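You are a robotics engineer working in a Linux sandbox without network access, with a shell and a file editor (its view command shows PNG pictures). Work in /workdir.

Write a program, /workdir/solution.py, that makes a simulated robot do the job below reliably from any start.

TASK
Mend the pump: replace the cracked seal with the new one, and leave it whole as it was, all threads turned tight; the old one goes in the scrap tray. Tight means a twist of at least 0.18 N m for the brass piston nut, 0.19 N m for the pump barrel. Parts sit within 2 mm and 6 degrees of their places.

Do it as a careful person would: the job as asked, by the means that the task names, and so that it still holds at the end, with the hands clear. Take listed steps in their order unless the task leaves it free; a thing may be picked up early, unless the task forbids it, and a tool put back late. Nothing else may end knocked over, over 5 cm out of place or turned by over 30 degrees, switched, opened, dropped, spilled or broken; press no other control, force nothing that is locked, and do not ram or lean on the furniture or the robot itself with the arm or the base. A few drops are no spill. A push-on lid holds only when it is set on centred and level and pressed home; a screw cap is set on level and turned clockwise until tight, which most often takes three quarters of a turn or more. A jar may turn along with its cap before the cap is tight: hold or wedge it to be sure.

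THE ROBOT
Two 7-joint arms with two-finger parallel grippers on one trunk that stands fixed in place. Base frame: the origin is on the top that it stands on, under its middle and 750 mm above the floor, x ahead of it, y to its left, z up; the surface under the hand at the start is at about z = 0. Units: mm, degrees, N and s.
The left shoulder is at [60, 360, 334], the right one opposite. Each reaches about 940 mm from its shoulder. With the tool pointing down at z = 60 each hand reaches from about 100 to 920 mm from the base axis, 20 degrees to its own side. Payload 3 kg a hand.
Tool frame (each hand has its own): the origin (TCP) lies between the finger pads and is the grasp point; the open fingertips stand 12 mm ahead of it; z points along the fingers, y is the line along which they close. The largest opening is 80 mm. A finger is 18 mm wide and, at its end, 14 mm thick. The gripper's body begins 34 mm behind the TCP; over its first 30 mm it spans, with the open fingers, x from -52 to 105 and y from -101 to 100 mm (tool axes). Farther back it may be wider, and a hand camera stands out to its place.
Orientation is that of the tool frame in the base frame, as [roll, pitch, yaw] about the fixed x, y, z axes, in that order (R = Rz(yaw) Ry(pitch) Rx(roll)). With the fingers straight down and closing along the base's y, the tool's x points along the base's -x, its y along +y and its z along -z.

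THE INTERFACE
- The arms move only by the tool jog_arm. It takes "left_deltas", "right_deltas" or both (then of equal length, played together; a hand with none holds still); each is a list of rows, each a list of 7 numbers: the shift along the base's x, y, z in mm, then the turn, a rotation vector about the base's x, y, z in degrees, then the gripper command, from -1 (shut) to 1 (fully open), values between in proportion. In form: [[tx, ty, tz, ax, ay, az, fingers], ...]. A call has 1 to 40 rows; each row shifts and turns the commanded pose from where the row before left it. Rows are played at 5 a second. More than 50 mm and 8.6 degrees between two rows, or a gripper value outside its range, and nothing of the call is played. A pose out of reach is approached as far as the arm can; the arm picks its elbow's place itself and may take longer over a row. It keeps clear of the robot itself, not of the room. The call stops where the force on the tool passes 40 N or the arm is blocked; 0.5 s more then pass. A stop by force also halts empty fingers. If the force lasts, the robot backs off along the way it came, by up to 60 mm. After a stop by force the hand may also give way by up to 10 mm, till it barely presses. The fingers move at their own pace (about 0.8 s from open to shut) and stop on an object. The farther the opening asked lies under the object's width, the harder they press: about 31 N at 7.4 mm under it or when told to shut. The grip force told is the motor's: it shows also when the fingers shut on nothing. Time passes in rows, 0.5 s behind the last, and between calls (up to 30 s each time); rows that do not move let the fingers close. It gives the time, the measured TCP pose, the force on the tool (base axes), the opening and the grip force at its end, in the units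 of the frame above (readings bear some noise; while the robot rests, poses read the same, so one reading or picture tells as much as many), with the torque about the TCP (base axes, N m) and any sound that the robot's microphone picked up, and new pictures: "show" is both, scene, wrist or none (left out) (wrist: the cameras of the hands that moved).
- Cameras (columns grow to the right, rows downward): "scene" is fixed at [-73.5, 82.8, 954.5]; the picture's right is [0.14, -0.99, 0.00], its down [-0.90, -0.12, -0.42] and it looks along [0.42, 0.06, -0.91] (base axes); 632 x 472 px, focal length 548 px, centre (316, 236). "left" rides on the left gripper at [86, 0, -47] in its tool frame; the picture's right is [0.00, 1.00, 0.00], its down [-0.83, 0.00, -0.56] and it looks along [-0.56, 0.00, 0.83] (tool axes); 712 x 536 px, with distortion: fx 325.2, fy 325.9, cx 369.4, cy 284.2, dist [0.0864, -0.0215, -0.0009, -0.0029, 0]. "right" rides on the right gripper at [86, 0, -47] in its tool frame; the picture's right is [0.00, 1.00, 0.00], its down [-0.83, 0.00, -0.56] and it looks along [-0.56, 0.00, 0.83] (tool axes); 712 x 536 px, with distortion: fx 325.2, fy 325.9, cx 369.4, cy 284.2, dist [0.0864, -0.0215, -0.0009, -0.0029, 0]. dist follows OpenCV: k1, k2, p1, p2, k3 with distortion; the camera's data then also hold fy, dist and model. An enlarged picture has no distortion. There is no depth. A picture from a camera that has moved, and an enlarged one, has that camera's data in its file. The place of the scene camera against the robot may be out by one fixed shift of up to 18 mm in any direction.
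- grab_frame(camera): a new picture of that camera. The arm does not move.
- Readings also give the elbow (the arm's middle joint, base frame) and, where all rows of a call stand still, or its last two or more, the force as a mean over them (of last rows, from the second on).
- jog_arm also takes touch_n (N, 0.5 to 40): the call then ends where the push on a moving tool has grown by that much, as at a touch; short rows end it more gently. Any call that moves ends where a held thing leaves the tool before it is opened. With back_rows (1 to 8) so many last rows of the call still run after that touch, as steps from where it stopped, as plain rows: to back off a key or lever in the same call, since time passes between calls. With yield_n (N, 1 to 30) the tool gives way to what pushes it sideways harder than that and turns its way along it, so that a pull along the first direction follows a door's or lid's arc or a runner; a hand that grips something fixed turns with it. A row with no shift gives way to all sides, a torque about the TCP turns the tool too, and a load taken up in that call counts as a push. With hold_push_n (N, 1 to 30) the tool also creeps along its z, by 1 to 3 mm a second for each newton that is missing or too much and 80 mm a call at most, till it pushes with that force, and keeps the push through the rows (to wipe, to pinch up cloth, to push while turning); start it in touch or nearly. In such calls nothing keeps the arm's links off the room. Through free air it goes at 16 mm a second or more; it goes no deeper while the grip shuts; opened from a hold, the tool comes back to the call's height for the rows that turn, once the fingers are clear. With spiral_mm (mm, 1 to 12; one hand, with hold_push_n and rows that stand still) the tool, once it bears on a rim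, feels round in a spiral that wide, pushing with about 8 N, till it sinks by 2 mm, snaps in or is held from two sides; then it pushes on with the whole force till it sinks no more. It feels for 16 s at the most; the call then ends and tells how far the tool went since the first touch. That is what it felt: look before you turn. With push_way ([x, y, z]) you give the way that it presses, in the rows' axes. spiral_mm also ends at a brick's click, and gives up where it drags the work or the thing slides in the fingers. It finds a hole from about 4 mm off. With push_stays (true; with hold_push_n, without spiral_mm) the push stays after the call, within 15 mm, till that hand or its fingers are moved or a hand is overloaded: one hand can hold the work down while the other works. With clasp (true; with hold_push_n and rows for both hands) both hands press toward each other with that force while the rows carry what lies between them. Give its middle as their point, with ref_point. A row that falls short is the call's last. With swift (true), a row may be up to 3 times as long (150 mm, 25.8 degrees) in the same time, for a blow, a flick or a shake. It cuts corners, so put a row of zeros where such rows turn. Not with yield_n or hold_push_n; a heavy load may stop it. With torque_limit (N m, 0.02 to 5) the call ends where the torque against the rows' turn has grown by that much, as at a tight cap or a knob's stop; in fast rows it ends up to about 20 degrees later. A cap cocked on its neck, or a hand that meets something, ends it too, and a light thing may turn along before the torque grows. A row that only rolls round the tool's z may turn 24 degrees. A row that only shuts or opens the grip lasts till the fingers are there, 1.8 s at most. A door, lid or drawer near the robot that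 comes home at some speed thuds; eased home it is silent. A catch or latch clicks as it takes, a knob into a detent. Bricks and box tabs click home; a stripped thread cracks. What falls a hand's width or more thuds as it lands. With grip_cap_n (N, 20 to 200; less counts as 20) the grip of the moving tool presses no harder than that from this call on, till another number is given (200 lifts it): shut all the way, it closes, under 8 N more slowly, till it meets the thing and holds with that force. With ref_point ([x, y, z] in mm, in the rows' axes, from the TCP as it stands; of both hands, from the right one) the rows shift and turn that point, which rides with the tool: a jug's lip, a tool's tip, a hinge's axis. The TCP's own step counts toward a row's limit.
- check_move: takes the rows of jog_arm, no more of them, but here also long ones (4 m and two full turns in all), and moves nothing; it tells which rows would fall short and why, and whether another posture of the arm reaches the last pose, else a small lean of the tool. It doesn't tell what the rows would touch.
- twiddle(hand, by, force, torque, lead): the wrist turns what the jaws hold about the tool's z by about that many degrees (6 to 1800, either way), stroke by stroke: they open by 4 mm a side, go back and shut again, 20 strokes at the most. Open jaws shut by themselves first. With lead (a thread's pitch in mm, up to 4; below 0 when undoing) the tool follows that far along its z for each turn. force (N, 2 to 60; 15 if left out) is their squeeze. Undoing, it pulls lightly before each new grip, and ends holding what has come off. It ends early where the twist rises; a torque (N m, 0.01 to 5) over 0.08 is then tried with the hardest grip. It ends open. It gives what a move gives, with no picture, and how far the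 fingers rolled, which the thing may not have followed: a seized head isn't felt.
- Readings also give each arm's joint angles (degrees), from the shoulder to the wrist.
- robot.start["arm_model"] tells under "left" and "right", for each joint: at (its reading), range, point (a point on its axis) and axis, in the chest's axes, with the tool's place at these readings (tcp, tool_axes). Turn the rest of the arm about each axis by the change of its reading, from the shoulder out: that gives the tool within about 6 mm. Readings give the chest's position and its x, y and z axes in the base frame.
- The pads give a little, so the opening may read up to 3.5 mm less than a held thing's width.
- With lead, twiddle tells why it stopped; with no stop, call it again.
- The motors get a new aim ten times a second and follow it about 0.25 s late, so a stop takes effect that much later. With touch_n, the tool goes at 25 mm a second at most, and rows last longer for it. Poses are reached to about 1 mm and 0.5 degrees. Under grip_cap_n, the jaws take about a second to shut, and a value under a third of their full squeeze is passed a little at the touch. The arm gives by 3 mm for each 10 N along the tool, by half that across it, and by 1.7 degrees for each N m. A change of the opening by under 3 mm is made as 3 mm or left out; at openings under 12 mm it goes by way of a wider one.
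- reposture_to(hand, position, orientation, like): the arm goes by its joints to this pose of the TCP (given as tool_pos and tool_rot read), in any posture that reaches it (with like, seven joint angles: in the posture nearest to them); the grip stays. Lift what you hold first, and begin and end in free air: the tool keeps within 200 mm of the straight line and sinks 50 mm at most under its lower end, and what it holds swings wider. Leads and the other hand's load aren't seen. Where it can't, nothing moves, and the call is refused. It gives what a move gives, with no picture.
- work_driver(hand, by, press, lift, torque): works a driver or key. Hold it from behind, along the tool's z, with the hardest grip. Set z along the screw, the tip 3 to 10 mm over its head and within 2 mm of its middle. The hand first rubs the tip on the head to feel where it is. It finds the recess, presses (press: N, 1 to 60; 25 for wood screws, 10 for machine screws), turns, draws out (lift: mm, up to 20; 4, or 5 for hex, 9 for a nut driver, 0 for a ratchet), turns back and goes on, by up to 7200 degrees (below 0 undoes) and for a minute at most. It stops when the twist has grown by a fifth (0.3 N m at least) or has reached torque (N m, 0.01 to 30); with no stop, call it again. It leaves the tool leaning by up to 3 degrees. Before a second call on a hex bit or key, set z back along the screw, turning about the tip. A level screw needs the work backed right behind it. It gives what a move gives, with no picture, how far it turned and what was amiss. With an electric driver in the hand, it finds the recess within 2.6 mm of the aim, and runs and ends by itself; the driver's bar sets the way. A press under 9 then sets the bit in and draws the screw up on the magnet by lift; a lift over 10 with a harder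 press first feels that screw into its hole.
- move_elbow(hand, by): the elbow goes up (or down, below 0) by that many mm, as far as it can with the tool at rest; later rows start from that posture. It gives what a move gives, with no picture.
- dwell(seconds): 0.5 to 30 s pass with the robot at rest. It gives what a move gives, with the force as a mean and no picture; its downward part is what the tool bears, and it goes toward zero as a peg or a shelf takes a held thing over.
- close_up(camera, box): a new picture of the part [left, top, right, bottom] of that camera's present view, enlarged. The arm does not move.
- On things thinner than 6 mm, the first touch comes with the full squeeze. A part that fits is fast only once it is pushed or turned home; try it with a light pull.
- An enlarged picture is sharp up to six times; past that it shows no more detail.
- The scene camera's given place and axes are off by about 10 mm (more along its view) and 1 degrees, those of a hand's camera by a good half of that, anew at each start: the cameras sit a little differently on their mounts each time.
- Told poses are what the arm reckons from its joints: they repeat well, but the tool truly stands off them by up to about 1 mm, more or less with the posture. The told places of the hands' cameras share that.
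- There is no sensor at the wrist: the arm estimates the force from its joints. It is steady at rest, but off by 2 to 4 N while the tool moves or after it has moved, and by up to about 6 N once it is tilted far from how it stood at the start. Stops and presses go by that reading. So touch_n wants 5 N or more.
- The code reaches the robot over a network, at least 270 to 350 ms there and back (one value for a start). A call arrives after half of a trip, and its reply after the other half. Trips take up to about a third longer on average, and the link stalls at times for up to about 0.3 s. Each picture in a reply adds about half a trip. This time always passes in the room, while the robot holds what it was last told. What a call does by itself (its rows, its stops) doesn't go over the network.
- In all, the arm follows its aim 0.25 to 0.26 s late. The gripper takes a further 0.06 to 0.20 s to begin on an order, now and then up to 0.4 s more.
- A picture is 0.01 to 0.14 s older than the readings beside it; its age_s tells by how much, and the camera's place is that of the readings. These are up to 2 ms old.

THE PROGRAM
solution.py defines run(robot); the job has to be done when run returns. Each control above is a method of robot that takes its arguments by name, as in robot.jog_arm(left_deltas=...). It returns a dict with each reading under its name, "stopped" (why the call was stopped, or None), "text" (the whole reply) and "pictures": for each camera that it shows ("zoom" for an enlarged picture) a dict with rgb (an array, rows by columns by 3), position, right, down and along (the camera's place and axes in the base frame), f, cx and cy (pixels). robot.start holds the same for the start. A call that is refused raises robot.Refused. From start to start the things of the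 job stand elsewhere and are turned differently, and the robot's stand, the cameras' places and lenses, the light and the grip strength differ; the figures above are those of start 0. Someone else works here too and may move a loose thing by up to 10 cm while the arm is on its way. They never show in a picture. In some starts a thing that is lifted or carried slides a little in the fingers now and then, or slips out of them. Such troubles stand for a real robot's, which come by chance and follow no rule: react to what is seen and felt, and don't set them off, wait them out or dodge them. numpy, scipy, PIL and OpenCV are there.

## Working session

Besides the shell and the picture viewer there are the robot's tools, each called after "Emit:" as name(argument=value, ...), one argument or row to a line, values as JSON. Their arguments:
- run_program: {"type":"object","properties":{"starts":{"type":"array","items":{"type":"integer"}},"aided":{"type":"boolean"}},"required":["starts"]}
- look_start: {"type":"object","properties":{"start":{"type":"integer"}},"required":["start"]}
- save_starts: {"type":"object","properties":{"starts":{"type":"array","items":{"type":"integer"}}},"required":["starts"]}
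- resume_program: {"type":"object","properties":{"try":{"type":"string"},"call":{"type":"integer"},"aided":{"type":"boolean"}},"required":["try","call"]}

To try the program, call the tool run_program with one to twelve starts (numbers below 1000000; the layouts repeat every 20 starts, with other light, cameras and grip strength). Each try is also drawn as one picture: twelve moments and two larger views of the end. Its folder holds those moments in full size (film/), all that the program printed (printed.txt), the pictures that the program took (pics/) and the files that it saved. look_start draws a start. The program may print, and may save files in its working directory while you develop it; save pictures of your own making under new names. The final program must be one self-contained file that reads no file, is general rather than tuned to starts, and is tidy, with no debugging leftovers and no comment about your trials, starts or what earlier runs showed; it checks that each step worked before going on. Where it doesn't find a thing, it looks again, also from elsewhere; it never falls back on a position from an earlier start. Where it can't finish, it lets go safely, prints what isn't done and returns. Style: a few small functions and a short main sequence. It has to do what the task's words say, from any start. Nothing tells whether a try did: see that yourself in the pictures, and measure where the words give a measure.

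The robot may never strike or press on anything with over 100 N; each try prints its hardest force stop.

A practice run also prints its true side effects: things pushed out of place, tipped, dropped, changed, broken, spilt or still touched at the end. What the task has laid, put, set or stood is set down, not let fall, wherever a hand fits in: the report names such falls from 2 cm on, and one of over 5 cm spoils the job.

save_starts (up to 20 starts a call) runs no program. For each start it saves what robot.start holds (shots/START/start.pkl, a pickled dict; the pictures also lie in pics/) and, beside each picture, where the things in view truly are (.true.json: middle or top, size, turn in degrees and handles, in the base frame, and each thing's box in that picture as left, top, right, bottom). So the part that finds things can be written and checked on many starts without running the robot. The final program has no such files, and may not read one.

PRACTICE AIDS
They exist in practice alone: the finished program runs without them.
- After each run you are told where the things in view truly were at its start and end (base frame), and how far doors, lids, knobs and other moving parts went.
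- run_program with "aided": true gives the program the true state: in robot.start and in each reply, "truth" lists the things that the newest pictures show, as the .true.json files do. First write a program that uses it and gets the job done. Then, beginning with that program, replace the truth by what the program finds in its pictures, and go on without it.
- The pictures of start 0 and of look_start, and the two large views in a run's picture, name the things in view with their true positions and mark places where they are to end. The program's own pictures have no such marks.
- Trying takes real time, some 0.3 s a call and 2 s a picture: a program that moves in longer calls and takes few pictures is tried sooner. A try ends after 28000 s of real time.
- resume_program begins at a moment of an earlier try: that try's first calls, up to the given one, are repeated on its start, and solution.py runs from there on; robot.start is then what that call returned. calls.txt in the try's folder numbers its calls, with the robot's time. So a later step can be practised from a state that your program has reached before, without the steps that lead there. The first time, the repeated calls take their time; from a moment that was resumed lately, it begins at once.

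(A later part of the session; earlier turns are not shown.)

```bash
cd /workdir && sed -n 1,420p dev/core.py
```

```text
"""Mend the foot pump: swap its cracked seal for the new one and screw it together again.

Lengths are in mm and angles in degrees, in the robot's base frame. A part's place is that
of its foot, the middle of the end that it stands on.
"""
from dataclasses import dataclass
from itertools import accumulate, groupby, product
from typing import NamedTuple

import cv2
import numpy as np
from scipy import ndimage
from scipy.optimize import least_squares, minimize
from scipy.spatial.transform import Rotation


# ---------------------------------------------------------------- the parts

@dataclass(frozen=True)
class Part:
    """A turned part, told by (radius, height) pairs."""
    name: str
    colour: str
    profile: tuple       # its half section
    rings: tuple         # its circular edges
    walls: tuple         # its upright outer faces: (radius, from, to)
    rests: tuple         # how it may lie on the bench: (lean from upright, its middle's height)
    width: float         # across the place where it is gripped
    grip: float          # the TCP's height over its foot
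    low_grip: float      # the same for a hand that leaves room for the other one
    seat: float          # its foot's height in the whole pump
    pitch: float = 0.0
    thread: float = 0.0  # how far over its seat it rests when unscrewed
    tight: float = 0.0   # the least twist that counts as tight, N m
    squeeze: float = 0   # a grip that slips well before its thread is harmed, N

    @property
    def radius(self):
        return max(r for r, _ in self.profile)

    @property
    def height(self):
        return max(z for _, z in self.profile)

    @property
    def opening(self):
        """How wide the fingers open for it."""
        return 2 * self.radius + 14

    @property
    def hull(self):
        """Points on its surface."""
        return np.array([(r * np.cos(a), r * np.sin(a), z)
                         for r, z in self.profile for a in np.radians(range(0, 360, 20))])


CUP = ((3.3, 0), (21.3, 0), (22, 1.1), (22.3, 11.7), (21, 14), (19.6, 14), (18.4, 3), (3.3, 3))
CUP_RINGS = ((22, 1.1), (22.3, 11.7), (21, 14), (19.6, 14), (3.3, 3), (3.3, 0))
CUP_RESTS = ((0, 7), (180, 7), (90, 22.2))
OLD = Part('cracked seal', 'grey', CUP, CUP_RINGS, (), CUP_RESTS, width=44, grip=14.5, low_grip=-1, seat=87)
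NEW = Part('new seal', 'orange', CUP, CUP_RINGS, (), CUP_RESTS, width=44, grip=14.5, low_grip=-1, seat=87)
NUT = Part('nut', 'yellow',
           ((0, 0), (17, 0), (17, 2.7), (6, 2.7), (6, 15), (12.1, 15), (12.1, 26), (0, 26)),
           ((17.1, 0.5), (17.1, 2.8), (12.1, 15), (12.1, 26), (3.1, 26), (3.1, 0)), ((12.1, 15, 26),),
           ((0, 13), (180, 13), (102, 14.5)),
           width=24, grip=25, low_grip=-1.5, seat=90, pitch=1, thread=6, tight=0.18, squeeze=33)
BARREL = Part('barrel', 'blue',
              ((0, 0), (25.5, 0), (25.5, 93.5), (23, 96), (3, 96), (3, 108), (0, 108)),
              ((25.5, 0), (25.5, 93.5), (23, 96), (3, 108)), ((25.5, 0, 93.5), (3, 99, 108)),
              ((0, 54), (90, 25.5)),
              width=51, grip=87, low_grip=42, seat=30, pitch=2, thread=5.5, tight=0.19, squeeze=20)
STUD_TOP = 103
TRAY_FLOOR = 4
TRAY_SIZE = (100, 120)
TRAY_COLOUR = 'yellow'
LOW_THINGS = 27          # the pump's frame and the tray are no higher than this
LEAFLET_TOP, LEAFLET_SLOPE = 270, 2.1
OVER_ALL = 300           # from this height on, the hand passes over the leaflet
ROUND_TRUNK = 230        # from this far ahead on, the hand turns clear of the trunk
MEETING = (430, 0, 450)  # where one hand passes a part to the other
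SURE = 0.6               # a part counts as seen if this share of its outline shows
LIGHT_GRIP = 20          # N
TRIES = 8

# Bounds on log(red / green) and log(green / blue), less those of the bench's wood.
COLOURS = {'wood': ((-0.09, -0.14), (0.10, 0.16)),
           'blue': ((-3.0, -3.0), (-0.38, -0.5)),
           'orange': ((0.10, -0.02), (0.45, 1.0)),
           'yellow': ((-0.2, 0.18), (0.2, 3.0)),
           'grey': ((-0.45, -0.65), (-0.11, -0.17))}

CELL, LEVEL = 3.0, 5.0
GRID = np.dstack(np.meshgrid(np.arange(-90, 630, CELL), np.arange(-390, 390, CELL), 0.0, indexing='ij'))
UP = np.array([0.0, 0.0, 1.0])
UPRIGHT = Rotation.identity()
DOWNWARD = Rotation.from_euler('y', 180, degrees=True)


class Mishap(Exception):
    """A step went wrong and may be tried again."""


class Stuck(Exception):
    """The job can't go on."""


def unit(vectors):
    return vectors / np.linalg.norm(vectors, axis=-1, keepdims=True)


def apart(a, b):
    """The level distance between places."""
    return np.linalg.norm(np.asarray(a)[..., :2] - np.asarray(b)[..., :2], axis=-1)


def at_height(place, z):
    return np.array([place[0], place[1], z], float)


def about(axis, angle):
    return Rotation.from_euler(axis, angle, degrees=True)


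class Pose(NamedTuple):
    """The tool pointing down, then leaning away from its camera by tilt, sideways by bank, and turned by yaw."""
    place: np.ndarray
    yaw: float
    tilt: float = 0.0
    bank: float = 0.0

    @property
    def turn(self):
        return about('yxz', (self.tilt, self.bank, self.yaw)) * DOWNWARD

    def at(self, z):
        return self._replace(place=at_height(self.place, z))

    def above(self, z):
        return self.at(max(self.place[2], z))

    def raised(self, by):
        return self._replace(place=self.place + by * UP)

    def ahead(self, x):
        return self._replace(place=np.maximum(self.place, (x, -np.inf, -np.inf)))


class Sighting(NamedTuple):
    """Where a part is, and the share of its outline that bore that out."""
    foot: np.ndarray
    lean: Rotation = UPRIGHT
    quality: float = 0.0

    @property
    def axis(self):
        return self.lean.apply(UP)

    @property
    def angle(self):
        """How far the part leans from upright."""
        return np.degrees(np.arccos(np.clip(self.axis[2], -1, 1)))

    @property
    def heading(self):
        """Which way it leans."""
        return np.degrees(np.arctan2(self.axis[1], self.axis[0]))

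    @property
    def fallen(self):
        return self.angle > 12

    @property
    def lying(self):
        return 45 < self.angle < 135

    def hull(self, part):
        return self.foot + self.lean.apply(part.hull)


def best(sightings):
    return max(sightings, key=lambda sighting: sighting.quality)


def attitudes(part, angle, middle):
    """The part with its middle here, leaning by this angle in every direction."""
    step = 400 / max(part.height, 2 * part.radius) if angle % 180 else 360
    leans = (about('z', heading) * about('y', angle) for heading in np.arange(0, 360, step))
    return [Sighting(middle - lean.apply(part.height / 2 * UP), lean) for lean in leans]


def waypoints(poses, shift, turn):
    """Poses along straight lines through these, at most shift and turn apart."""
    path = []
    for a, b in zip(poses, poses[1:]):
        count = max(np.linalg.norm(b.place - a.place) / shift, np.abs(np.subtract(b[1:], a[1:])).sum() / turn)
        for share in np.linspace(0, 1, int(count) + 2)[1:]:
            path.append(Pose(*(p + share * (q - p) for p, q in zip(a, b))))
    return path


# ---------------------------------------------------------------- pictures

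def sample(image, pixels):
    """The image's values at these pixels; zero outside it."""
    flat = pixels.reshape(-1, pixels.shape[-2], 2).astype(np.float32)
    values = cv2.remap(image, flat, None, cv2.INTER_LINEAR)
    return values.reshape(pixels.shape[:-1] + image.shape[2:])


class View:
    """A picture, with its camera's place put right by fix: a shift and a turn in its own axes."""

    def __init__(self, picture, fix):
        self.picture = picture
        told = np.array([picture['right'], picture['down'], picture['along']], float)
        self.origin = picture['position'] + fix[:3] @ told
        self.axes = Rotation.from_rotvec(fix[3:], degrees=True).as_matrix() @ told
        self.size = np.array(picture['rgb'].shape[1::-1])

    def local(self, points):
        return (points - self.origin) @ self.axes.T

    def pixels(self, points):
        lens, local = self.picture, self.local(points)
        x, y = np.moveaxis(local[..., :2] / np.maximum(local[..., 2:], 1), -1, 0)
        if 'dist' in lens:
            k1, k2, p1, p2, k3 = lens['dist']
            r2 = np.minimum(x * x + y * y, 3)
            bend = 1 + r2 * (k1 + r2 * (k2 + r2 * k3)) + 2 * p1 * y + 2 * p2 * x
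            x, y = x * bend + p2 * r2, y * bend + p1 * r2
        return np.stack([lens['cx'] + lens['f'] * x, lens['cy'] + lens.get('fy', lens['f']) * y], -1)

    def behind(self, point, z):
        """Where the line of sight through the point comes to height z."""
        return self.origin + (point - self.origin) * (z - self.origin[2]) / (point[2] - self.origin[2])

    def shows(self, points):
        pixels = self.pixels(points)
        return ((pixels > 2) & (pixels < self.size - 3)).all(-1)

    def shades(self, blur):
        """Log brightness, log(red / green) and log(green / blue)."""
        r, g, b = np.moveaxis(np.log(self.picture['rgb'].astype(np.float32) + 4), -1, 0)
        return cv2.GaussianBlur(np.dstack([(r + g + b) / 3, r - g, g - b]), (0, 0), blur)

    def slopes(self, blur):
        """The structure tensor (xx, xy, yy) of the shades."""
        shades = self.shades(blur)
        gx, gy = (cv2.Sobel(shades, -1, *way) * (blur / 8) for way in ((1, 0), (0, 1)))
        return np.dstack([(gx * gx).sum(-1), (gx * gy).sum(-1), (gy * gy).sum(-1)])

    def tints(self, height):
        """The colour ratios over the bench's grid, seen as if it lay at this height."""
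        return sample(self.shades(1.0), self.pixels(GRID + height * UP))[..., 1:]

    def mask(self, colour, wood, height):
        """The grid's cells that show this colour."""
        low, high = COLOURS[colour]
        tints = self.tints(height) - wood
        return ((tints > low) & (tints < high)).all(-1) & self.shows(GRID + height * UP)


def wood_tint(view):
    tints = view.tints(0)[apart(GRID, (200, 0)) < 220]
    return np.median(tints[tints[:, 1] > 0.22], axis=0)


def blobs(mask, least, most):
    """The grid's places in each patch of the mask whose area lies within these bounds."""
    labels, count = ndimage.label(ndimage.binary_opening(ndimage.binary_closing(mask)))
    patches = (GRID[labels == label] for label in range(1, count + 1))
    return [patch for patch in patches if least < len(patch) * CELL ** 2 < most]


def edges(part, eye):
    """Points and tangents of the part's edges that show from eye, all in the part's own frame."""
    points, tangents = [], []
    for r, z in part.rings:
        a = np.linspace(0, 2 * np.pi, int(24 + 2.5 * r), endpoint=False)
        points.append(np.c_[r * np.cos(a), r * np.sin(a), z + 0 * a])
        tangents.append(np.c_[-np.sin(a), np.cos(a), 0 * a])
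    for (r, low, high), side in product(part.walls, (-1, 1)):
        if np.hypot(*eye[:2]) > r:
            a = np.arctan2(eye[1], eye[0]) + side * np.arccos(r / np.hypot(*eye[:2]))
            rise = np.outer(np.arange(low, high, 3.0), UP)
            points.append(rise + [r * np.cos(a), r * np.sin(a), 0])
            tangents.append(0 * rise + UP)
    points, tangents = np.vstack(points), np.vstack(tangents)
    section = cv2.fillPoly(np.zeros((1200, 320), np.uint8), [np.int32(np.array(part.profile) * 10)], 1)
    section = cv2.erode(section, np.ones((5, 5)))
    rays = points[:, None] + unit(eye - points)[:, None] * np.arange(0.5, 110, 0.7)[:, None]
    hidden = sample(section, 10 * np.dstack([np.hypot(rays[..., 0], rays[..., 1]), rays[..., 2]])).any(1)
    return points[~hidden], tangents[~hidden]


class Outline:
    """A part's edges as they show near a guess, to be laid on a picture's slopes."""

    def __init__(self, view, slopes, part, guess):
        self.view, self.slopes, self.part = view, slopes, part
        self.foot, self.lean = foot, lean = guess.foot, guess.lean
        self.points, tangents = edges(part, lean.inv().apply(view.origin - foot))
        self.tangents = unit(view.pixels(foot + lean.apply(self.points + 0.1 * tangents))
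                             - view.pixels(foot + lean.apply(self.points)))

    def contrast(self, foot, lean):
        """How fast the picture changes across and along the edges."""
        pixels = self.view.pixels(foot[..., None, :] + lean.apply(self.points))
        (xx, xy, yy), (u, v) = np.moveaxis(sample(self.slopes, pixels), -1, 0), self.tangents.T
        along = np.maximum(xx * u * u + 2 * xy * u * v + yy * v * v, 0)
        return np.sqrt(np.maximum(xx + yy - along, 0)), np.sqrt(along)

    def worth(self, foot, lean):
        across, along = self.contrast(foot, lean)
        return (np.sqrt(across + 0.002) - np.sqrt(along + 0.002)).mean(-1)

    def search(self, span, step):
        """Go to the best place on a grid; give its worth."""
        counts = 2 * np.ceil(np.array(span) / step / (1, 1, 1.5)).astype(int) + 1
        feet = self.foot + np.array(list(product(*(np.linspace(-r, r, n) for r, n in zip(span, counts)))))
        worths = np.concatenate([self.worth(some, self.lean) for some in np.array_split(feet, len(feet) // 900 + 1)])
        self.foot = feet[worths.argmax()]
        return worths.max()

    def settle(self, free, step):
        """Go to the best place and lean close by; free tells which of three shifts and two turns may change."""
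        middle = self.part.height / 2 * UP

        def moved(values):
            change = np.zeros(5)
            change[free] = values
            lean = self.lean * Rotation.from_rotvec([*change[3:], 0], degrees=True)
            return self.foot + change[:3] + self.lean.apply(middle) - lean.apply(middle), lean

        simplex = np.vstack([np.zeros(free.sum()), np.eye(free.sum()) * step])
        self.foot, self.lean = moved(minimize(lambda values: -self.worth(*moved(values)), simplex[0],
                                              method='Nelder-Mead',
                                              options=dict(initial_simplex=simplex, xatol=0.03, fatol=1e-4)).x)

    def sighting(self):
        across, along = self.contrast(self.foot, self.lean)
        shown = self.view.shows(self.foot + self.lean.apply(self.points))
        quality = (across > 2 * along + 0.008)[shown].sum() / max(shown.sum(), 0.6 * len(shown))
        return Sighting(self.foot, self.lean, quality)


def fit(view, part, guesses, reach, may_lean=False):
    """Lay the part's outline on the picture's edges, within about reach (x, y, z) of one of the guesses."""
    free = np.r_[reach, may_lean or guesses[0].lying, may_lean] > 0
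    scale = view.picture['f'] / view.local(guesses[0].foot + guesses[0].axis * part.height / 2)[2]
    for blur, span in ((0.8, reach), (0.35, np.minimum(reach, 3)), (0.2, np.zeros(3))):
        slopes = view.slopes(max(blur * scale, 1.2))
        outlines = [Outline(view, slopes, part, guess) for guess in guesses]
        outline = max(outlines, key=lambda outline: outline.search(span, 1.5 * blur))
        outline.settle(free, 1.5 * blur)
        guesses = [outline.sighting()]
    return guesses[0]


def camera_fix(pictures, foot):
    """The camera's true seat on its mount and the barrel's foot, from pictures of it on the pump."""
    fix, top = np.zeros(6), 96 * UP
    for reach in ((22, 22, 14), (4, 4, 4)):
        views = [View(picture, fix) for picture in pictures]
        sightings = [fit(view, BARREL, [Sighting(foot)], reach) for view in views]
        if min(sighting.quality for sighting in sightings) < SURE:
            raise Mishap('the barrel was not seen well')
        seen = [view.local(sighting.foot + top) for view, sighting in zip(views, sightings)]

        def misfit(values):
            errors = [values[:3] / 5, values[3:6] / 0.4]
            for picture, local in zip(pictures, seen):
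                error = View(picture, values[:6]).local(at_height(values[6:], BARREL.seat) + top) - local
                depth = error @ unit(local)
                errors += [(error - depth * unit(local)) / 0.3, [depth / 0.6]]
            return np.concatenate(errors)

        values = least_squares(misfit, np.r_[fix, foot[:2]]).x
        fix, foot = values[:6], at_height(values[6:], BARREL.seat)
    return fix, foot


# ---------------------------------------------------------------- an arm

class Arm:
    """One arm, with its hand and its hand's camera."""

    def __init__(self, robot, side):
        self.robot, self.side, self.reply = robot, side, robot.start
        self.sign = 1 if side == 'left' else -1
        self.shoulder = np.add(robot.start['arm_model'][side]['point'][0], robot.start['chest position'])
        self.lookout = Pose(np.array([290.0, 200 * self.sign, 400]), -90 * self.sign)
        self.fingers = 1.0
        self.fix = np.zeros(6)   # how its camera sits off the told place
        self.wood = None         # the bench's tint in its pictures
        self.wide = None         # its last whole picture, with the tool's place and turn
        self.pump = None         # the pump's axis by its own reckoning

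    def reading(self, name):
        return np.array(self.reply[f'{self.side}_{name}'])

    @property
    def turn(self):
        return Rotation.from_euler('xyz', self.reading('tool_rot'), degrees=True)

    @property
    def pose(self):
        """The measured pose; the last joint tells how far round its yaw is wound."""
        place, (x, y, z) = self.reading('tool_pos'), self.turn.as_matrix().T
        yaw, tilt, bank = np.degrees([np.arctan2(-y[0], y[1]), np.arctan2(x[2], -z[2]), np.arcsin(y[2])])
        wound = self.bearing(place) + self.sign * self.reading('joint angles')[6]
        return Pose(place, yaw + 360 * np.round((wound - yaw) / 360), tilt, bank)

    def bearing(self, place):
        return np.degrees(np.arctan2(place[1] - self.shoulder[1], place[0] - self.shoulder[0]))

    def yaws(self, place):
        """The yaws that the wrist takes with ease over this place."""
        return self.bearing(place) - 55 * self.sign + np.linspace(-130, 130, 21)
```

```bash
cd /workdir && sed -n 420,830p dev/core.py
```

```text
    def wound(self, yaws, place):
        """Those of the yaws that the wrist can take over this place, each wound as it takes it."""
        middle = self.yaws(place).mean()
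        offsets = (np.subtract(yaws, middle) + 180) % 360 - 180
        return list(middle + offsets[np.abs(offsets) < 145])

    def near(self, place, z):
        """The nearest place at height z that isn't cramped against the shoulder."""
        outward = at_height(place - self.shoulder, 0)
        return at_height(place, z) + unit(outward) * max(340 - np.linalg.norm(outward), 0)

    def rows(self, poses, shift=45, turn=7.5):
        """Rows that lead from where the tool is through the poses."""
        path = waypoints([self.pose, *poses], shift, turn)
        places = [self.pose.place] + [pose.place for pose in path]
        turns = [self.turn] + [pose.turn for pose in path]
        return [[*(q - p), *(b * a.inv()).as_rotvec(degrees=True), self.fingers]
                for p, q, a, b in zip(places, places[1:], turns, turns[1:])]

    def roll_rows(self, angle, step=23.5):
        count = int(abs(angle) / step) + 1
        return [[0, 0, 0, 0, 0, angle / count, self.fingers]] * count

    def rise_rows(self, by, count=1, way=UP):
        return [[*(way * by / count), 0, 0, 0, self.fingers]] * count

    def finger_rows(self, width):
        self.fingers = min(width / 40 - 1, 1)
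        return self.rise_rows(0)

    def jog(self, rows, **options):
        """Play the rows; where the hand is to feel its way, tell whether what it felt ended them."""
        rows, feels = np.array(rows, float).tolist(), options.keys() & {'touch_n', 'torque_limit', 'spiral_mm'}
        for first in range(0, len(rows), 40):
            self.reply = self.robot.jog_arm(**{f'{self.side}_deltas': rows[first:first + 40]}, **options)
            stopped = self.reply['stopped'] or ('out of reach' in self.reply['text'] and 'the arm fell short')
            if stopped and feels and 'left the tool' not in stopped:
                return True
            if stopped:
                raise Mishap(stopped)
        return False

    def move(self, *poses):
        self.jog(self.rows(poses))

    def creep(self, z, force, way=UP):
        """Go slowly up or down to this height, or as far along another way; tell whether something bars it."""
        stalls = 0
        while stalls < 2:
            rest = z - way @ self.pose.place
            if not self.jog(self.rise_rows(rest, int(abs(rest) / 3.5) + 1, way), touch_n=force):
                return False
            stalls += abs(z - way @ self.pose.place) > abs(rest) - 1.5
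        return True

    def draw_back(self, by):
        way = self.turn.apply(-UP)
        self.creep(way @ self.pose.place + by, 15, way)

    def grasp(self, part):
        """Shut the fingers; tell whether they hold the part."""
        self.jog(self.finger_rows(0) + self.rise_rows(0), grip_cap_n=200)
        return self.holds(part)

    def open(self, width):
        self.jog(self.finger_rows(width) + self.rise_rows(0, 2))

    def holds(self, part):
        return self.fingers < -0.9 and part.width - 4 < self.reading('width') < 2 * part.radius + 8

    def reaches(self, poses):
        rows = np.array(self.rows(poses, 200, 45)).tolist()
        return 'every row is in reach' in self.robot.check_move(**{f'{self.side}_deltas': rows})['text']

    def park(self):
        """Up and out to its own side, where it is in nobody's way."""
        out = self.pose.ahead(ROUND_TRUNK)
        self.move(out, out.ahead(300).at(400)._replace(tilt=0),
                  self.lookout._replace(place=np.array([330.0, 520 * self.sign, 400])))

    def glance(self):
        """A whole picture of the hand's camera."""
        view = View(self.robot.grab_frame(camera=self.side)['pictures'][self.side], self.fix)
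        self.wide = view, self.pose.place, self.turn
        if self.wood is None:
            self.wood = wood_tint(view)
        return view

    def close_up(self, points, margin):
        """An enlarged picture of these points and a margin round them; None if they are out of view."""
        view, place, turn = self.wide
        points = np.vstack([points + shift for shift in product((-margin, margin), repeat=3)])
        points = place + (turn * self.turn.inv()).apply(points - self.pose.place)
        if not view.shows(points.mean(0)):
            return None
        pixels = view.pixels(points)
        middle, half = (pixels.max(0) + pixels.min(0)) / 2, np.maximum(np.ptp(pixels, axis=0) / 2, (60, 45))
        box = np.clip([middle - half, middle + half], 0, view.size).astype(int).ravel().tolist()
        return View(self.robot.close_up(camera=self.side, box=box)['pictures']['zoom'], self.fix)

    def inspect(self, part, guess, reach, may_lean=False):
        """The part as seen within reach of the guess, or None."""
        view = self.close_up(guess.hull(part), max(reach) + 3)
        seen = view and fit(view, part, [guess], reach, may_lean)
        if seen and seen.quality > SURE and (np.abs(seen.foot - guess.foot) < np.add(reach, 4)).all():
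            return seen
        return None

    def examine(self, part, patch, floor, slack=0):
        """The part, however it lies, on a floor of this height give or take slack, behind the patch; or None."""
        view = self.close_up(patch + part.height / 2 * UP, 0.7 * part.radius + 5)
        if view is None:
            return None
        middle, reach = patch.mean(0) + part.height / 2 * UP, (12, 12, slack)
        seen = best(fit(view, part, attitudes(part, angle, view.behind(middle, floor + z)), reach, slack > 0)
                    for angle, z in part.rests)
        if seen.lying:
            end_for_end = Sighting(seen.foot + part.height * seen.axis, seen.lean * about('y', 180))
            seen = best([seen, fit(view, part, [end_for_end], (14, 14, slack), slack > 0)])
        return seen if seen.quality > SURE else None


# ---------------------------------------------------------------- the bench

def cells(points):
    return np.clip(np.round((points[..., :2] - GRID[0, 0, :2]) / CELL), 0, np.array(GRID.shape[:2]) - 1).astype(int)


def hand_points(opening):
    """Points on the fingers, the body, the camera and the wrist, in the tool's frame."""
    points = [(x, side * (opening / 2 + y), z) for x, side in product((-9, 9), (-1, 1))
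              for y, z in ((0, 12), (14, 12), (20, -10), (26, -30))]
    points += [(x, y, z) for half, z in ((19, -34), (33, -62), (28, -95))
               for x, y in product((-half, 0, half), np.linspace(-101, 101, 15))]
    points += product((-52, -36), np.linspace(-32, 32, 5), (-34, -64))
    points += product(np.linspace(35, 108, 6), (-13, 13), (-34, -64))
    circle = np.exp(1j * np.radians(range(0, 360, 30)))
    points += [(c.real, c.imag, z) for c, z in product(55 * circle, (-100, -140))]
    points += [(x + c.real, y, c.imag - 210) for c, x, y in product(55 * circle, (-88, 88), (-45, 0, 45))]
    return np.array(points, float)


class Bench:
    """What has been seen of the bench and of the things on it."""

    def __init__(self):
        self.bare = np.zeros(GRID.shape[:2], bool)
        self.pump = None     # a place on its axis
        self.tray = None     # its rim's corners
        self.parts = {}      # part: Sighting

    def on_pump(self, part):
        seen = self.parts[part]
        return apart(seen.foot, self.pump) < 5 and seen.foot[2] > LOW_THINGS - 2 and not seen.fallen

    def top(self, part):
        return self.parts[part].hull(part)[:, 2].max()

    def pump_top(self):
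        return max([STUD_TOP] + [self.top(part) for part in self.parts if self.on_pump(part)])

    def in_tray(self, part):
        corners = self.tray[:, :2].astype(np.float32)
        return cv2.pointPolygonTest(corners, self.parts[part].foot[:2].tolist(), True) > 15

    def taken(self, part, seen):
        """Whether another part is known to lie on the bench where this one seems to be."""
        return any(apart(seen.hull(part).mean(0), known.hull(other).mean(0)) < 22
                   for other, known in self.parts.items() if other is not part and not self.on_pump(other))

    def tray_patches(self):
        """Small squares that cover the tray's floor."""
        middle, sides = at_height(self.tray.mean(0), 0), np.diff(self.tray[:3], axis=0)
        square = np.array(list(product((-0.15, 0.15), repeat=2)))
        return [middle + (square + shift) @ sides for shift in product(np.linspace(-0.27, 0.27, 4), repeat=2)]

    def note(self, view, wood):
        """Take in where this view shows bare wood."""
        self.bare |= ndimage.binary_opening(ndimage.binary_closing(view.mask('wood', wood, 0)), iterations=2)

    def under_tray(self):
        cover = np.zeros(self.bare.shape, np.uint8)
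        if self.tray is not None:
            cv2.fillPoly(cover, [cells(self.tray)[:, ::-1].astype(np.int32)], 1)
        return cover > 0

    def heights(self):
        """How high the things stand over each cell, but for the pump's parts.

        What is wide and stands behind the pump is the leaflet, which leans back.
        """
        tray = self.under_tray()
        behind = ndimage.binary_fill_holes(~self.bare & ~tray & (GRID[..., 0] > self.pump[0] + 50))
        leaflet = np.logical_or.accumulate(ndimage.binary_opening(behind, np.ones((25, 25))))
        low = (~self.bare | tray) & ~ndimage.binary_erosion(tray, iterations=2)
        return np.clip(LEAFLET_SLOPE * CELL * leaflet.cumsum(0), LOW_THINGS * low, LEAFLET_TOP)

    def room(self, aim=None):
        """For each level and cell, how far it is to the nearest thing but the one that stands at aim."""
        heights = self.heights()
        things = [(self.pump[None], BARREL.radius, self.pump_top())]
        things += [(seen.foot + np.outer(np.linspace(0, part.height, 6), seen.axis), part.radius, self.top(part))
                   for part, seen in self.parts.items() if not self.on_pump(part)]
        for spine, radius, top in things:
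            aimed = aim is not None and apart(spine, aim).min() < 15
            heights[apart(GRID[:, :, None], spine).min(-1) < radius + 6 * aimed] = 0 if aimed else top
        return CELL * np.minimum([cv2.distanceTransform((heights <= level).astype(np.uint8), cv2.DIST_L2, 5)
                                  for level in np.arange(0, LEAFLET_TOP + LEVEL, LEVEL)], 100)

    def free_spots(self, part, arms):
        """Bare places to set the part down on, the handiest first."""
        room = self.room()
        others = [self.tray.mean(0)] + [seen.foot for other, seen in self.parts.items() if other is not part]
        x, y = GRID[..., 0], GRID[..., 1]
        lacks = [part.radius + 35 - room[0], 4 * (120 - room[int(50 / LEVEL)]),
                 150 - x, 3 * (np.abs(y) - 220), 210 - np.hypot(x, y)]
        lacks += [70 + 0.7 * part.height - apart(GRID, other) for other in others]
        lacks += [240 - apart(np.abs(GRID), np.abs(arms[0].shoulder))]
        lacks += [np.abs(apart(GRID, arm.shoulder) - 500) - 140 for arm in arms]
        cost = apart(GRID, self.pump) + 4 * np.maximum(lacks, 0).sum(0)
        cost[(room[0] < part.radius + 18) | self.under_tray()] = np.inf
        spots = []
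        while len(spots) < 12 and np.isfinite(cost).any():
            spots.append(GRID[np.unravel_index(cost.argmin(), cost.shape)])
            cost[apart(GRID, spots[-1]) < 40] = np.inf
        return spots


def clearance(room, points, poses):
    """How near the hand's points come to anything in these poses."""
    points = np.vstack([pose.place + pose.turn.apply(points) for pose in poses])
    if points[:, 2].min() < -1:
        return 0.0
    rows, columns = cells(points).T
    return room[np.clip(points[:, 2] // LEVEL, 0, len(room) - 1).astype(int), rows, columns].min()


# ---------------------------------------------------------------- handling things

class Hold(NamedTuple):
    """A part in the hand: its foot in the tool's frame, and the tool's tilt that sets it down.

    A fallen part is taken at along from its foot; foot then stands for the point on the bench under there.
    """
    part: Part
    foot: np.ndarray
    tilt: float
    upright: bool = True
    along: float = 0.0

    def pose(self, foot, yaw):
        pose = Pose(foot, yaw, self.tilt)
        return pose._replace(place=foot - pose.turn.apply(self.foot))


def usual_hold(part, tilt=0.0):
    grip = part.grip + 0.1 * abs(tilt)
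    return Hold(part, Pose(UP, 0, tilt).turn.inv().apply(-grip * UP), tilt)


def fallen_hold(part, seen, along, tilt):
    turn = Pose(UP, 0, tilt).turn
    grip = (seen.foot + along * seen.axis)[2] - seen.hull(part)[:, 2].min()
    least = 2 - turn.apply(hand_points(part.opening))[:, 2].min()
    return Hold(part, turn.inv().apply(-max(grip, least) * UP), tilt, False, along)


def fitting_yaws(hold, seen, spins):
    """The yaws, at these spins from the fallen part's heading, at which the open fingers go round it."""
    hull = seen.hull(hold.part) - seen.foot - hold.along * seen.axis
    return [yaw for yaw in seen.heading + np.array(spins)
            if np.abs(about('z', -yaw).apply(hull)[:, 1]).max() < hold.part.opening / 2 - 2]


class Fitter:
    """Both arms at the bench; one works while the other is parked."""

    def __init__(self, robot):
        self.arms = [Arm(robot, 'left'), Arm(robot, 'right')]
        self.bench = Bench()
        self.arm = self.main = self.hold = None

    def use(self, arm):
        if arm is not self.arm:
            for idle in [self.arm] if self.arm else self.arms:
                idle.park()
            self.arm = arm
            arm.move(arm.lookout)
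        return arm

    def turns(self):
        """The arms, the one at work first; while it holds something, that one alone."""
        return [self.arm] if self.hold else sorted(self.arms, key=lambda arm: arm is not self.arm)

    def over(self, pose):
        """The pose, lifted till the hand and its load pass over everything."""
        load = 0 if self.hold is None else np.linalg.norm(self.hold.foot)
        top = max([STUD_TOP] + [self.bench.top(part) for part in self.bench.parts])
        return pose.above(top + max(load, 14) + 12).above(150)

    def ways(self, pose, height):
        """Up to at least this height, across and down to the pose: straight, and round the trunk."""
        up, over = self.over(self.arm.pose).above(height), self.over(pose).above(height)
        yield [up, over, pose]
        if min(up.place[0], over.place[0]) < ROUND_TRUNK:
            yield [up, up.ahead(ROUND_TRUNK), over.ahead(ROUND_TRUNK), over, pose]

    def route(self, poses, opening, aim=None):
        """The roomiest way to one of the poses that the working arm can go with ease, or None."""
        room, points, yaw, options = self.bench.room(aim), hand_points(opening), self.arm.pose.yaw, []
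        for pose in poses:
            for height in (0, OVER_ALL):
                gaps = [(clearance(room, points, waypoints(way, 30, 30)), way) for way in self.ways(pose, height)]
                clear = [(0.02 * abs(pose.yaw - yaw) + len(way) + 0.1 * height - min(gap, 25), way)
                         for gap, way in gaps if gap > 2]
                if clear:
                    options += clear
                    break
        options.sort(key=lambda option: option[0])
        return next((way for spare, (_, way) in product((8, 0), options)
                     if self.arm.reaches(way + [way[-1].raised(-spare)])), None)

    def way_to(self, hold, foot, yaws=None):
        """A route that ends with the part at foot between the fingers, or None."""
        poses = [hold.pose(foot, yaw) for yaw in (self.arm.yaws(foot) if yaws is None else yaws)]
        return self.route(poses, hold.part.opening, foot)

    def free_spot(self, hold, arms):
        """A bare place, handy for these arms, that the working one can bring the part to; or None."""
        return next((spot for spot in self.bench.free_spots(hold.part, arms) if self.way_to(hold, spot)), None)

    # -- looking

    def glance(self):
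        view = self.arm.glance()
        self.bench.note(view, self.arm.wood)
        return view

    def vantages(self, place):
        """Bring a camera over the place, from several sides, and then to one lookout after another."""
        for arm in self.turns():
            for spot, z in ((place, 170), (place, 280), (arm.lookout.place, 400), ((300, 0, 0), 330)):
                spot = self.use(arm).near(spot, z)
                poses = [Pose(spot, yaw) for yaw in arm.yaws(spot)[1::3]]
                while way := self.route(poses, 80):
                    arm.move(*way)
                    yield
                    poses = [pose for pose in poses if abs(pose.yaw - way[-1].yaw) > 100]

    def sightings(self, part):
        """Look where the part was, on the pump, and wherever its colour shows; each look gives it or None."""
        arm, bench = self.arm, self.bench
        if part in bench.parts:
            yield arm.inspect(part, bench.parts[part], (7, 7, 6 * bench.on_pump(part)))
        mounted = Sighting(at_height(bench.pump, part.seat + part.thread))
        may_be_on = not (part is NEW and OLD in bench.parts and bench.on_pump(OLD))
        if may_be_on:
            yield arm.inspect(part, mounted, (3, 3, 7))
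        area = 4 * part.radius ** 2
        patches = blobs(self.glance().mask(part.colour, arm.wood, part.height / 2), 0.2 * area, 5 * area)
        patches.sort(key=lambda patch: apart(patch.mean(0), arm.pose.place))
        heights, tray = bench.heights(), bench.under_tray()
        patches = [(patch, tuple(cells(patch.mean(0)))) for patch in patches]
        yield from (arm.examine(part, patch, TRAY_FLOOR * tray[cell]) for patch, cell in patches if heights[cell] < 80)
        if may_be_on:
            yield arm.inspect(part, mounted._replace(foot=mounted.foot + 8 * UP), (12, 12, 12), True)
        yield from (arm.examine(part, patch, LOW_THINGS / 2, LOW_THINGS / 2)
                    for patch, cell in patches if 0 < heights[cell] < 80)
        if part.colour == TRAY_COLOUR and bench.tray is not None:
            yield from (arm.examine(part, patch, TRAY_FLOOR) for patch in bench.tray_patches())

    def look_for(self, part):
        """Look for the part from where the hand is; tell whether it was seen."""
        seen = next((seen for seen in self.sightings(part) if seen and not self.bench.taken(part, seen)), None)
        if seen:
            self.bench.parts[part] = seen
        return bool(seen)

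    def locate(self, part):
        last = self.bench.parts.get(part, Sighting(self.arm.pose.place))
        if not any(self.look_for(part) for _ in self.vantages(last.foot)):
            raise Stuck(f'the {part.name} is nowhere to be seen')

    def look_for_tray(self):
        for patch in blobs(self.glance().mask(TRAY_COLOUR, self.arm.wood, 13), 7000, 20000):
            middle, sides, angle = cv2.minAreaRect(patch[:, :2].astype(np.float32))
            if np.abs(np.sort(sides) - TRAY_SIZE - 12).max() < 22:
                sides = TRAY_SIZE if sides[0] < sides[1] else TRAY_SIZE[::-1]
                self.bench.tray = np.c_[cv2.boxPoints((middle, sides, angle)), np.full(4, TRAY_FLOOR)]
                return True
        return False

    def locate_tray(self):
        last = self.arm.pose.place if self.bench.tray is None else self.bench.tray.mean(0)
        if not any(self.look_for_tray() for _ in self.vantages(last)):
            raise Stuck('the scrap tray is nowhere to be seen')

    def barrel_in_view(self):
        """The barrel's foot on the pump, roughly, as seen from high up."""
        arm = self.arm
        for aside in ((0, 0, 0), (0, -200 * arm.sign, 0), (60, 100 * arm.sign, 40)):
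            arm.move(arm.lookout._replace(place=arm.lookout.place + aside))
            patches = blobs(arm.glance().mask('blue', arm.wood, BARREL.seat + 48), 1200, 16000)
            for patch in sorted(patches, key=len, reverse=True):
                seen = arm.inspect(BARREL, Sighting(at_height(patch.mean(0), BARREL.seat)), (24, 24, 14))
                if seen:
                    return at_height(seen.foot, BARREL.seat)
        raise Stuck('the pump is nowhere to be seen')

    def calibrate(self, arm):
```

```bash
cd /workdir && sed -n 830,1260p dev/core.py
```

```text
    def calibrate(self, arm):
        """Find the pump, and from it how the arm's camera sits."""
        self.use(arm).glance()
        foot = self.barrel_in_view() if self.bench.pump is None else self.bench.pump
        pictures = []
        for z, side in ((250, 1), (170, 1), (170, -1)):
            place = arm.near(foot, z)
            arm.move(Pose(place, arm.bearing(place) - arm.sign * (45 + 90 * side)))
            pictures.append(arm.close_up(foot + BARREL.hull, 24).picture)
        arm.fix, arm.pump = camera_fix(pictures, foot)
        self.bench.pump = arm.pump
        self.bench.parts[BARREL] = Sighting(arm.pump)
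        arm.move(arm.pose.at(250), arm.lookout)
        self.glance()

    # -- picking up and setting down

    def foot_for(self, hold):
        """Where the hold's foot lies now; each arm has its own reckoning of the pump's axis."""
        seen = self.bench.parts[hold.part]
        if self.bench.on_pump(hold.part):
            return at_height(self.arm.pump, seen.foot[2])
        return at_height(seen.foot + hold.along * seen.axis, seen.hull(hold.part)[:, 2].min())

    def approach(self, hold, foot, yaws=None):
        """Bring the open fingers to just above the part at foot."""
        way = self.way_to(hold, foot, yaws)
        if way is None:
            raise Mishap(f'the {hold.part.name} is out of reach')
        self.arm.open(hold.part.opening)
        self.arm.move(*way[:-1], way[-1].raised(38))
        return way[-1]

    def close_in(self, pose):
        self.arm.move(pose.raised(38))
        self.arm.creep(pose.place[2], 10)
        if np.linalg.norm(self.arm.pose.place - pose.place) > 4.5:
            raise Mishap('the fingers did not get round the part')

    def pick(self, hold, yaws=None):
        """Take the part, with a last look from just above it."""
        part = hold.part
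        yaw = self.approach(hold, self.foot_for(hold), yaws).yaw
        seen = self.arm.inspect(part, self.bench.parts[part], (7, 7, 6 * hold.upright))
        if seen is None:
            raise Mishap(f'the {part.name} is not where it was')
        self.bench.parts[part] = seen
        self.close_in(hold.pose(self.foot_for(hold), yaw))
        self.lift(hold)

    def lift(self, hold):
        """Shut the fingers on the part and lift it clear."""
        arm, part = self.arm, hold.part
        if not arm.grasp(part):
            raise Mishap(f'the fingers missed the {part.name}')
        on_pump, foot = self.bench.on_pump(part), self.bench.parts.pop(part).foot
        self.hold = hold
        if arm.creep(arm.pose.place[2] + (self.bench.pump_top() - foot[2] + 6 if on_pump else 12), 18):
            raise Mishap(f'the {part.name} is caught')

    def check_hold(self):
        """See how the part really sits between the fingers."""
        arm, (part, foot, tilt, *_) = self.arm, self.hold
        place, turn = arm.pose.place, arm.turn
        swings = (turn * about('y', swing) for swing in sorted(range(-24, 25, 6), key=abs))
        guesses = [Sighting(place + swung.apply(foot), swung * Pose(UP, 0, tilt).turn.inv()) for swung in swings]
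        view, seen = arm.close_up(guesses[0].hull(part), 15), guesses[0]
        for guess in guesses:
            if seen.quality < 0.72:
                seen = best([seen, fit(view, part, [guess], (6, 6, 9), True)])
        if seen.quality < SURE:
            self.hold = self.hold._replace(upright=False)
            raise Mishap(f'the {part.name} is not held as it was')
        axis = turn.inv().apply(seen.axis)
        upright = np.degrees(np.arctan2(axis[0], -axis[2]))
        foot = turn.inv().apply(seen.foot - place) * (1, 0, 1)
        self.hold = Hold(part, foot, upright if abs(upright - tilt) > 2.5 else tilt)

    def carry(self, foot, yaws=None):
        """Bring the held part over foot, at the height of travel."""
        way = self.way_to(self.hold, foot, yaws)
        if way is None:
            raise Mishap(f"the {self.hold.part.name}'s place is out of reach")
        self.arm.move(*way[:-1])
        if not self.arm.holds(self.hold.part):
            raise Mishap(f'the {self.hold.part.name} has slipped out')
        if self.hold.upright:
            self.check_hold()

    def lower(self, foot, clear):
        """Lower the held part, slowly from the height clear on; tell how far over foot it bears."""
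        arm = self.arm
        above = self.hold.pose(at_height(foot, clear + 6), arm.pose.yaw)
        arm.move(above.at(max(arm.pose.place[2], above.place[2])), above)
        return self.bear_down(foot)

    def bear_down(self, foot):
        home = self.hold.pose(foot, 0).place[2]
        if not self.arm.creep(home + 5, 7):
            self.arm.jog(self.arm.rise_rows(-7, 5), touch_n=6)
        return self.arm.pose.place[2] - home

    def let_go(self, foot):
        arm, hold, self.hold = self.arm, self.hold, None
        if hold.upright:
            self.bench.parts[hold.part] = Sighting(foot)
        arm.open(hold.part.opening)
        arm.creep(arm.pose.place[2] + 25, 15)

    def set_down(self, foot, yaws=None):
        """Set the held part down at foot, and see how it has come to stand."""
        part = self.hold.part
        if foot is None:
            raise Mishap(f'there is no room for the {part.name}')
        self.carry(foot, yaws)
        if self.lower(foot, foot[2] + 6) > 8 and self.hold.upright:
            raise Mishap(f'something is in the way of the {part.name}')
        self.let_go(foot)
        if part not in self.bench.parts:
            self.locate(part)

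    def take(self, part, goal, any_way_up=False):
        """Get the part into a hand that also reaches goal, by way of free spots if need be."""
        for _ in range(TRIES):
            if self.hold:
                straight = self.hold.upright and abs(self.hold.tilt) < 18
                if (straight or any_way_up) and self.way_to(self.hold, goal):
                    return
                self.set_down(self.free_spot(self.hold, self.arms))
            if not self.bench.parts[part].fallen:
                self.take_standing(part, goal)
            elif any_way_up:
                self.take_anyhow(part)
            elif not self.stand_up(part):
                self.lay_handy(self.take_anyhow(part))
        raise Stuck(f"the {part.name} can't be brought to its place")

    def take_standing(self, part, goal):
        """Take the part with a hand that also reaches goal, or else with any hand that gets at it."""
        self.use(self.main)
        for tilts, goals in (((0,), [goal]), ((0,), []), ((20, 35, 45), [])):
            for arm, tilt in product(self.turns(), tilts):
                hold = usual_hold(part, tilt)
                self.use(arm)
                if all(self.way_to(hold, foot) for foot in [self.foot_for(hold), *goals]):
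                    return self.pick(hold)
        raise Stuck(f'neither arm reaches the {part.name}')

    def take_fallen(self, part, along, grips):
        """Take the part where it lies by the first grip, a tilt and some spins, that has room; give the pose."""
        seen = self.bench.parts[part]
        for arm, (tilt, spins) in product(self.turns(), grips):
            hold = fallen_hold(part, seen, along, tilt)
            yaws = self.use(arm).wound(fitting_yaws(hold, seen, spins), seen.foot)
            if way := self.way_to(hold, self.foot_for(hold), yaws):
                self.pick(hold, [way[-1].yaw])
                return way[-1]
        return None

    def take_anyhow(self, part):
        """Take the fallen part, squarely if it can be; give the hand's spin from its heading."""
        seen = self.bench.parts[part]
        along = part.height / 2 if seen.angle > 85 else part.grip - 5
        for spins in (np.add.outer(range(0, 360, 90), (-12, 0, 12)).ravel(), range(0, 360, 15)):
            if pose := self.take_fallen(part, along, [(tilt, spins) for tilt in (0, 25, 45, -20)]):
                return pose.yaw - seen.heading
        raise Stuck(f'neither arm gets at the {part.name}')

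    def lay_handy(self, spin):
        """Lay the held part down with room for this hand to take it again, turned back by spin."""
        arm, hold = self.arm, self.hold
        for spot in self.bench.free_spots(hold.part, [arm]):
            headings = [yaw for yaw in arm.yaws(spot) if arm.wound([yaw + spin], spot)]
            again = self.way_to(hold._replace(tilt=0), spot, headings)
            if again and self.way_to(hold, spot, yaws := arm.wound([again[-1].yaw + spin], spot)):
                return self.set_down(spot, yaws)
        return None

    def stand_up(self, part):
        """Take the fallen part near its foot and turn it upright; tell whether there was room for that."""
        seen = self.bench.parts[part]
        grips = [(0, range(0, 360, 15))] if seen.angle > 168 else []
        grips += [(tilt, [0]) for tilt in (0, -20, 12) if seen.angle - tilt > 85]
        pose = self.take_fallen(part, part.low_grip, grips)
        if pose and seen.lying and part.height < part.radius:
            self.hold = self.hold._replace(tilt=pose.tilt - 24)   # set down aslant, it tips onto its foot
        elif pose:
            self.hand_over(pose.turn.inv().apply(seen.foot - pose.place), seen.angle - pose.tilt)
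        return bool(pose)

    def hand_over(self, foot, angle):
        """Let the other hand take the held part by its top; it sits in the tool at foot, askew by angle."""
        giver, part = self.arm, self.hold.part
        taker, = (arm for arm in self.arms if arm is not giver)
        bank, grip = (40, part.grip) if angle > 150 else (0, max(part.grip, part.low_grip + 29.5))
        offer = Pose(UP, giver.lookout.yaw, 90 - angle, bank)
        offer = offer._replace(place=MEETING - offer.turn.apply(foot))
        up = self.over(giver.pose)
        giver.move(up, up.ahead(ROUND_TRUNK), up.ahead(300).at(400), offer._replace(tilt=0, bank=0), offer)
        way = np.array([0.0, taker.sign, 0.0])
        try:
            taker.open(part.opening)
            taker.move(Pose(MEETING + (grip + 50) * way, taker.lookout.yaw, -90, bank))
            taker.creep(grip, 10, way)
            if way @ taker.pose.place < grip + 4 and taker.grasp(part):
                self.arm, self.hold = taker, Hold(part, grip * UP, 0.0)
        finally:
            idle = giver if self.arm is taker else taker
            idle.open(part.opening)
            idle.draw_back(50)
            idle.move(idle.lookout)
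            idle.park()
        self.arm.move(self.arm.lookout)

    def recover(self):
        """After a mishap: keep hold of what is still held, else open, and rise."""
        arm = self.arm
        arm.jog(arm.rise_rows(0, 2))
        if self.hold and not arm.holds(self.hold.part):
            self.hold = None
        if not self.hold:
            arm.open(max(arm.reading('width') + 14, 62))
        if self.bench.pump is not None:
            arm.creep(self.over(arm.pose).place[2], 20)

    # -- threads

    def take_stand(self, part):
        """Put the main arm's fingers round the part on the pump; give the span of yaws that they can sweep."""
        hold, foot = usual_hold(part), at_height(self.use(self.main).pump, part.seat)
        spans = groupby(self.arm.yaws(foot), lambda yaw: bool(self.way_to(hold, foot, [yaw])))
        span = max((list(yaws) for free, yaws in spans if free), key=len, default=[])
        if len(span) < 7:
            raise Mishap('there is no room to turn the hand')
        self.close_in(self.approach(hold, foot, span))
        return span[0] + 4, span[-1] - 4

    def stroke(self, part, start, end, push=0.0, squeeze=200):
        """Open, swing back to start, take hold and turn the part on to end."""
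        arm = self.arm
        rows = arm.finger_rows(part.width + 9) + arm.roll_rows(start - arm.pose.yaw)
        rows += arm.finger_rows(0) + arm.rise_rows(-push) + arm.roll_rows(end - start) + arm.rise_rows(push)
        arm.jog(rows, grip_cap_n=squeeze)
        if not arm.holds(part):
            raise Mishap(f'the fingers lost the {part.name}')

    def feel_axis(self):
        """Grip the barrel from several sides: each time it draws the hand onto its axis."""
        arm, sides, offsets = self.main, [], []
        for yaw in np.linspace(*self.take_stand(BARREL), 4):
            self.stroke(BARREL, yaw, yaw)
            sides.append(arm.turn.apply((0, 1, 0))[:2])
            offsets.append(sides[-1] @ (arm.pose.place - arm.pump)[:2])
        arm.pump = arm.pump + [*np.linalg.lstsq(sides, offsets, rcond=0.2)[0], 0]
        self.withdraw(BARREL)

    def withdraw(self, part):
        self.arm.open(part.opening)
        self.arm.creep(self.arm.pose.place[2] + 38, 15)

    def unscrew(self, part):
        """Turn the part till a light pull lifts it, and take it off."""
        low, high = self.take_stand(part)
        arm = self.arm
        for _ in range(int(3 * 360 * part.thread / part.pitch / (high - low))):
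            self.stroke(part, low, high)
            before = arm.pose.place[2]
            arm.jog(arm.rise_rows(5) + arm.rise_rows(0))
            if arm.pose.place[2] - before > 2.5:
                return self.lift(Hold(part, (before - part.seat - part.thread) * UP, 0.0))
            arm.jog(arm.rise_rows(-5))
        raise Mishap(f'the {part.name} has not come loose yet')

    def tighten(self, part, low, high):
        """Turn the part on till the grip slips; tell whether it bore the twist that counts as tight."""
        arm, turn = self.arm, min((high - low) / 2, 60)
        start = (low + high) / 2 + turn
        self.stroke(part, start, start, 0, part.squeeze)
        borne = arm.jog(arm.roll_rows(-turn, 6), torque_limit=part.tight + 0.03)
        arm.jog(arm.roll_rows(-turn, 15))
        return borne

    def screw_on(self, part):
        """Turn the part down to its seat and on till it is tight."""
        turns = (self.bench.parts[part].foot[2] - part.seat + 1.3) / part.pitch
        low, high = self.take_stand(part)
        for _ in range(int(360 * turns / (high - low)) + 1):
            self.stroke(part, high, low, 1.5, LIGHT_GRIP)
        tight = 3 in accumulate(self.tighten(part, low, high) for _ in range(8))
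        self.withdraw(part)
        if not self.rests(part):
            raise Mishap(f'the {part.name} is not on its thread')
        if self.bench.parts[part].foot[2] > part.seat + 2:
            self.unscrew(part)
            raise Mishap(f'the {part.name} does not go down its thread')
        if not tight:
            raise Mishap(f'the {part.name} is not tight yet')

    # -- the steps

    def survey(self):
        for arm in self.arms:
            if arm.pump is None:
                self.calibrate(arm)
        self.main = min(self.arms, key=lambda arm: abs(apart(arm.shoulder, self.bench.pump) - 480))
        for part in (OLD, NUT):
            self.bench.parts[part] = Sighting(at_height(self.bench.pump, part.seat))
        self.look_for_tray() or self.locate_tray()
        self.look_for(NEW) or self.locate(NEW)
        self.feel_axis()

    def take_off(self, part):
        """Unscrew the part and stand it on the bench."""
        self.use(self.main)
        if not self.hold:
            self.locate(part)
            if not self.bench.on_pump(part):
                return
            self.unscrew(part)
        self.set_down(self.free_spot(self.hold, [self.main]))

    def scrap(self, part):
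        """Lay the part in the tray."""
        if not self.hold:
            self.locate(part)
        self.take(part, self.bench.tray.mean(0), any_way_up=True)
        self.carry(self.bench.tray.mean(0))
        if not self.look_for_tray():
            self.locate_tray()
        self.set_down(self.bench.tray.mean(0))
        self.locate(part)
        self.look_for_tray()
        if not self.bench.in_tray(part):
            raise Mishap(f'the {part.name} is not in the tray')

    def mount(self, part):
        """Set the part on the pump, down to where it rests."""
        self.take(part, at_height(self.bench.pump, part.seat))
        arm = self.arm
        foot = at_height(arm.pump, part.seat + part.thread)
        self.carry(foot)
        if self.lower(foot, self.bench.pump_top()) > 2.5:
            arm.jog(arm.rise_rows(0, 2), hold_push_n=8, spiral_mm=4, push_way=[0, 0, -1])
            if self.bear_down(foot) > 2.5:
                raise Mishap(f'the {part.name} does not go on')
        self.let_go(foot)
        if not self.rests(part):
            raise Mishap(f'the {part.name} is not in its place')

    def rests(self, part):
        """Whether the part is seen on the pump, as far down as it goes without turning."""
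        self.locate(part)
        return self.bench.on_pump(part) and self.bench.parts[part].foot[2] < part.seat + part.thread + 2.5

    def put_on(self, part):
        """Set the part on the pump and, if it has a thread, turn it tight."""
        if self.hold or not self.rests(part):
            self.mount(part)
        if part.pitch:
            self.screw_on(part)

    def stand_back(self):
        """Set down whatever is still held and take the hand away."""
        if self.hold:
            self.set_down(self.free_spot(self.hold, [self.arm]))
        self.recover()
        self.arm.park()

    def attempt(self, step, *parts):
        """Do a step, picking up again after each mishap."""
        for count in range(TRIES):
            try:
                if count:
                    self.recover()
                return step(*parts)
            except Mishap as mishap:
                print(f'Once more: {mishap}')
        raise Stuck('it failed time and again')


def run(robot):
    fitter = Fitter(robot)
    steps = [('find the pump, the tray and the new seal', fitter.survey),
             ('take off the barrel', fitter.take_off, BARREL),
             ('take off the nut', fitter.take_off, NUT),
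             ('lay the cracked seal in the tray', fitter.scrap, OLD),
             ('put on the new seal', fitter.put_on, NEW),
             ('screw on the nut', fitter.put_on, NUT),
             ('screw on the barrel', fitter.put_on, BARREL)]
    try:
        while steps:
            fitter.attempt(*steps[0][1:])
            print(f'Done: {steps.pop(0)[0]}')
    except (Stuck, robot.Refused) as trouble:
        print(f'Gave up: {trouble}. Not done: ' + '; '.join(step[0] for step in steps))
    try:
        fitter.attempt(fitter.stand_back)
    except (Stuck, robot.Refused) as trouble:
        print(f'The hand is not clear: {trouble}')
```

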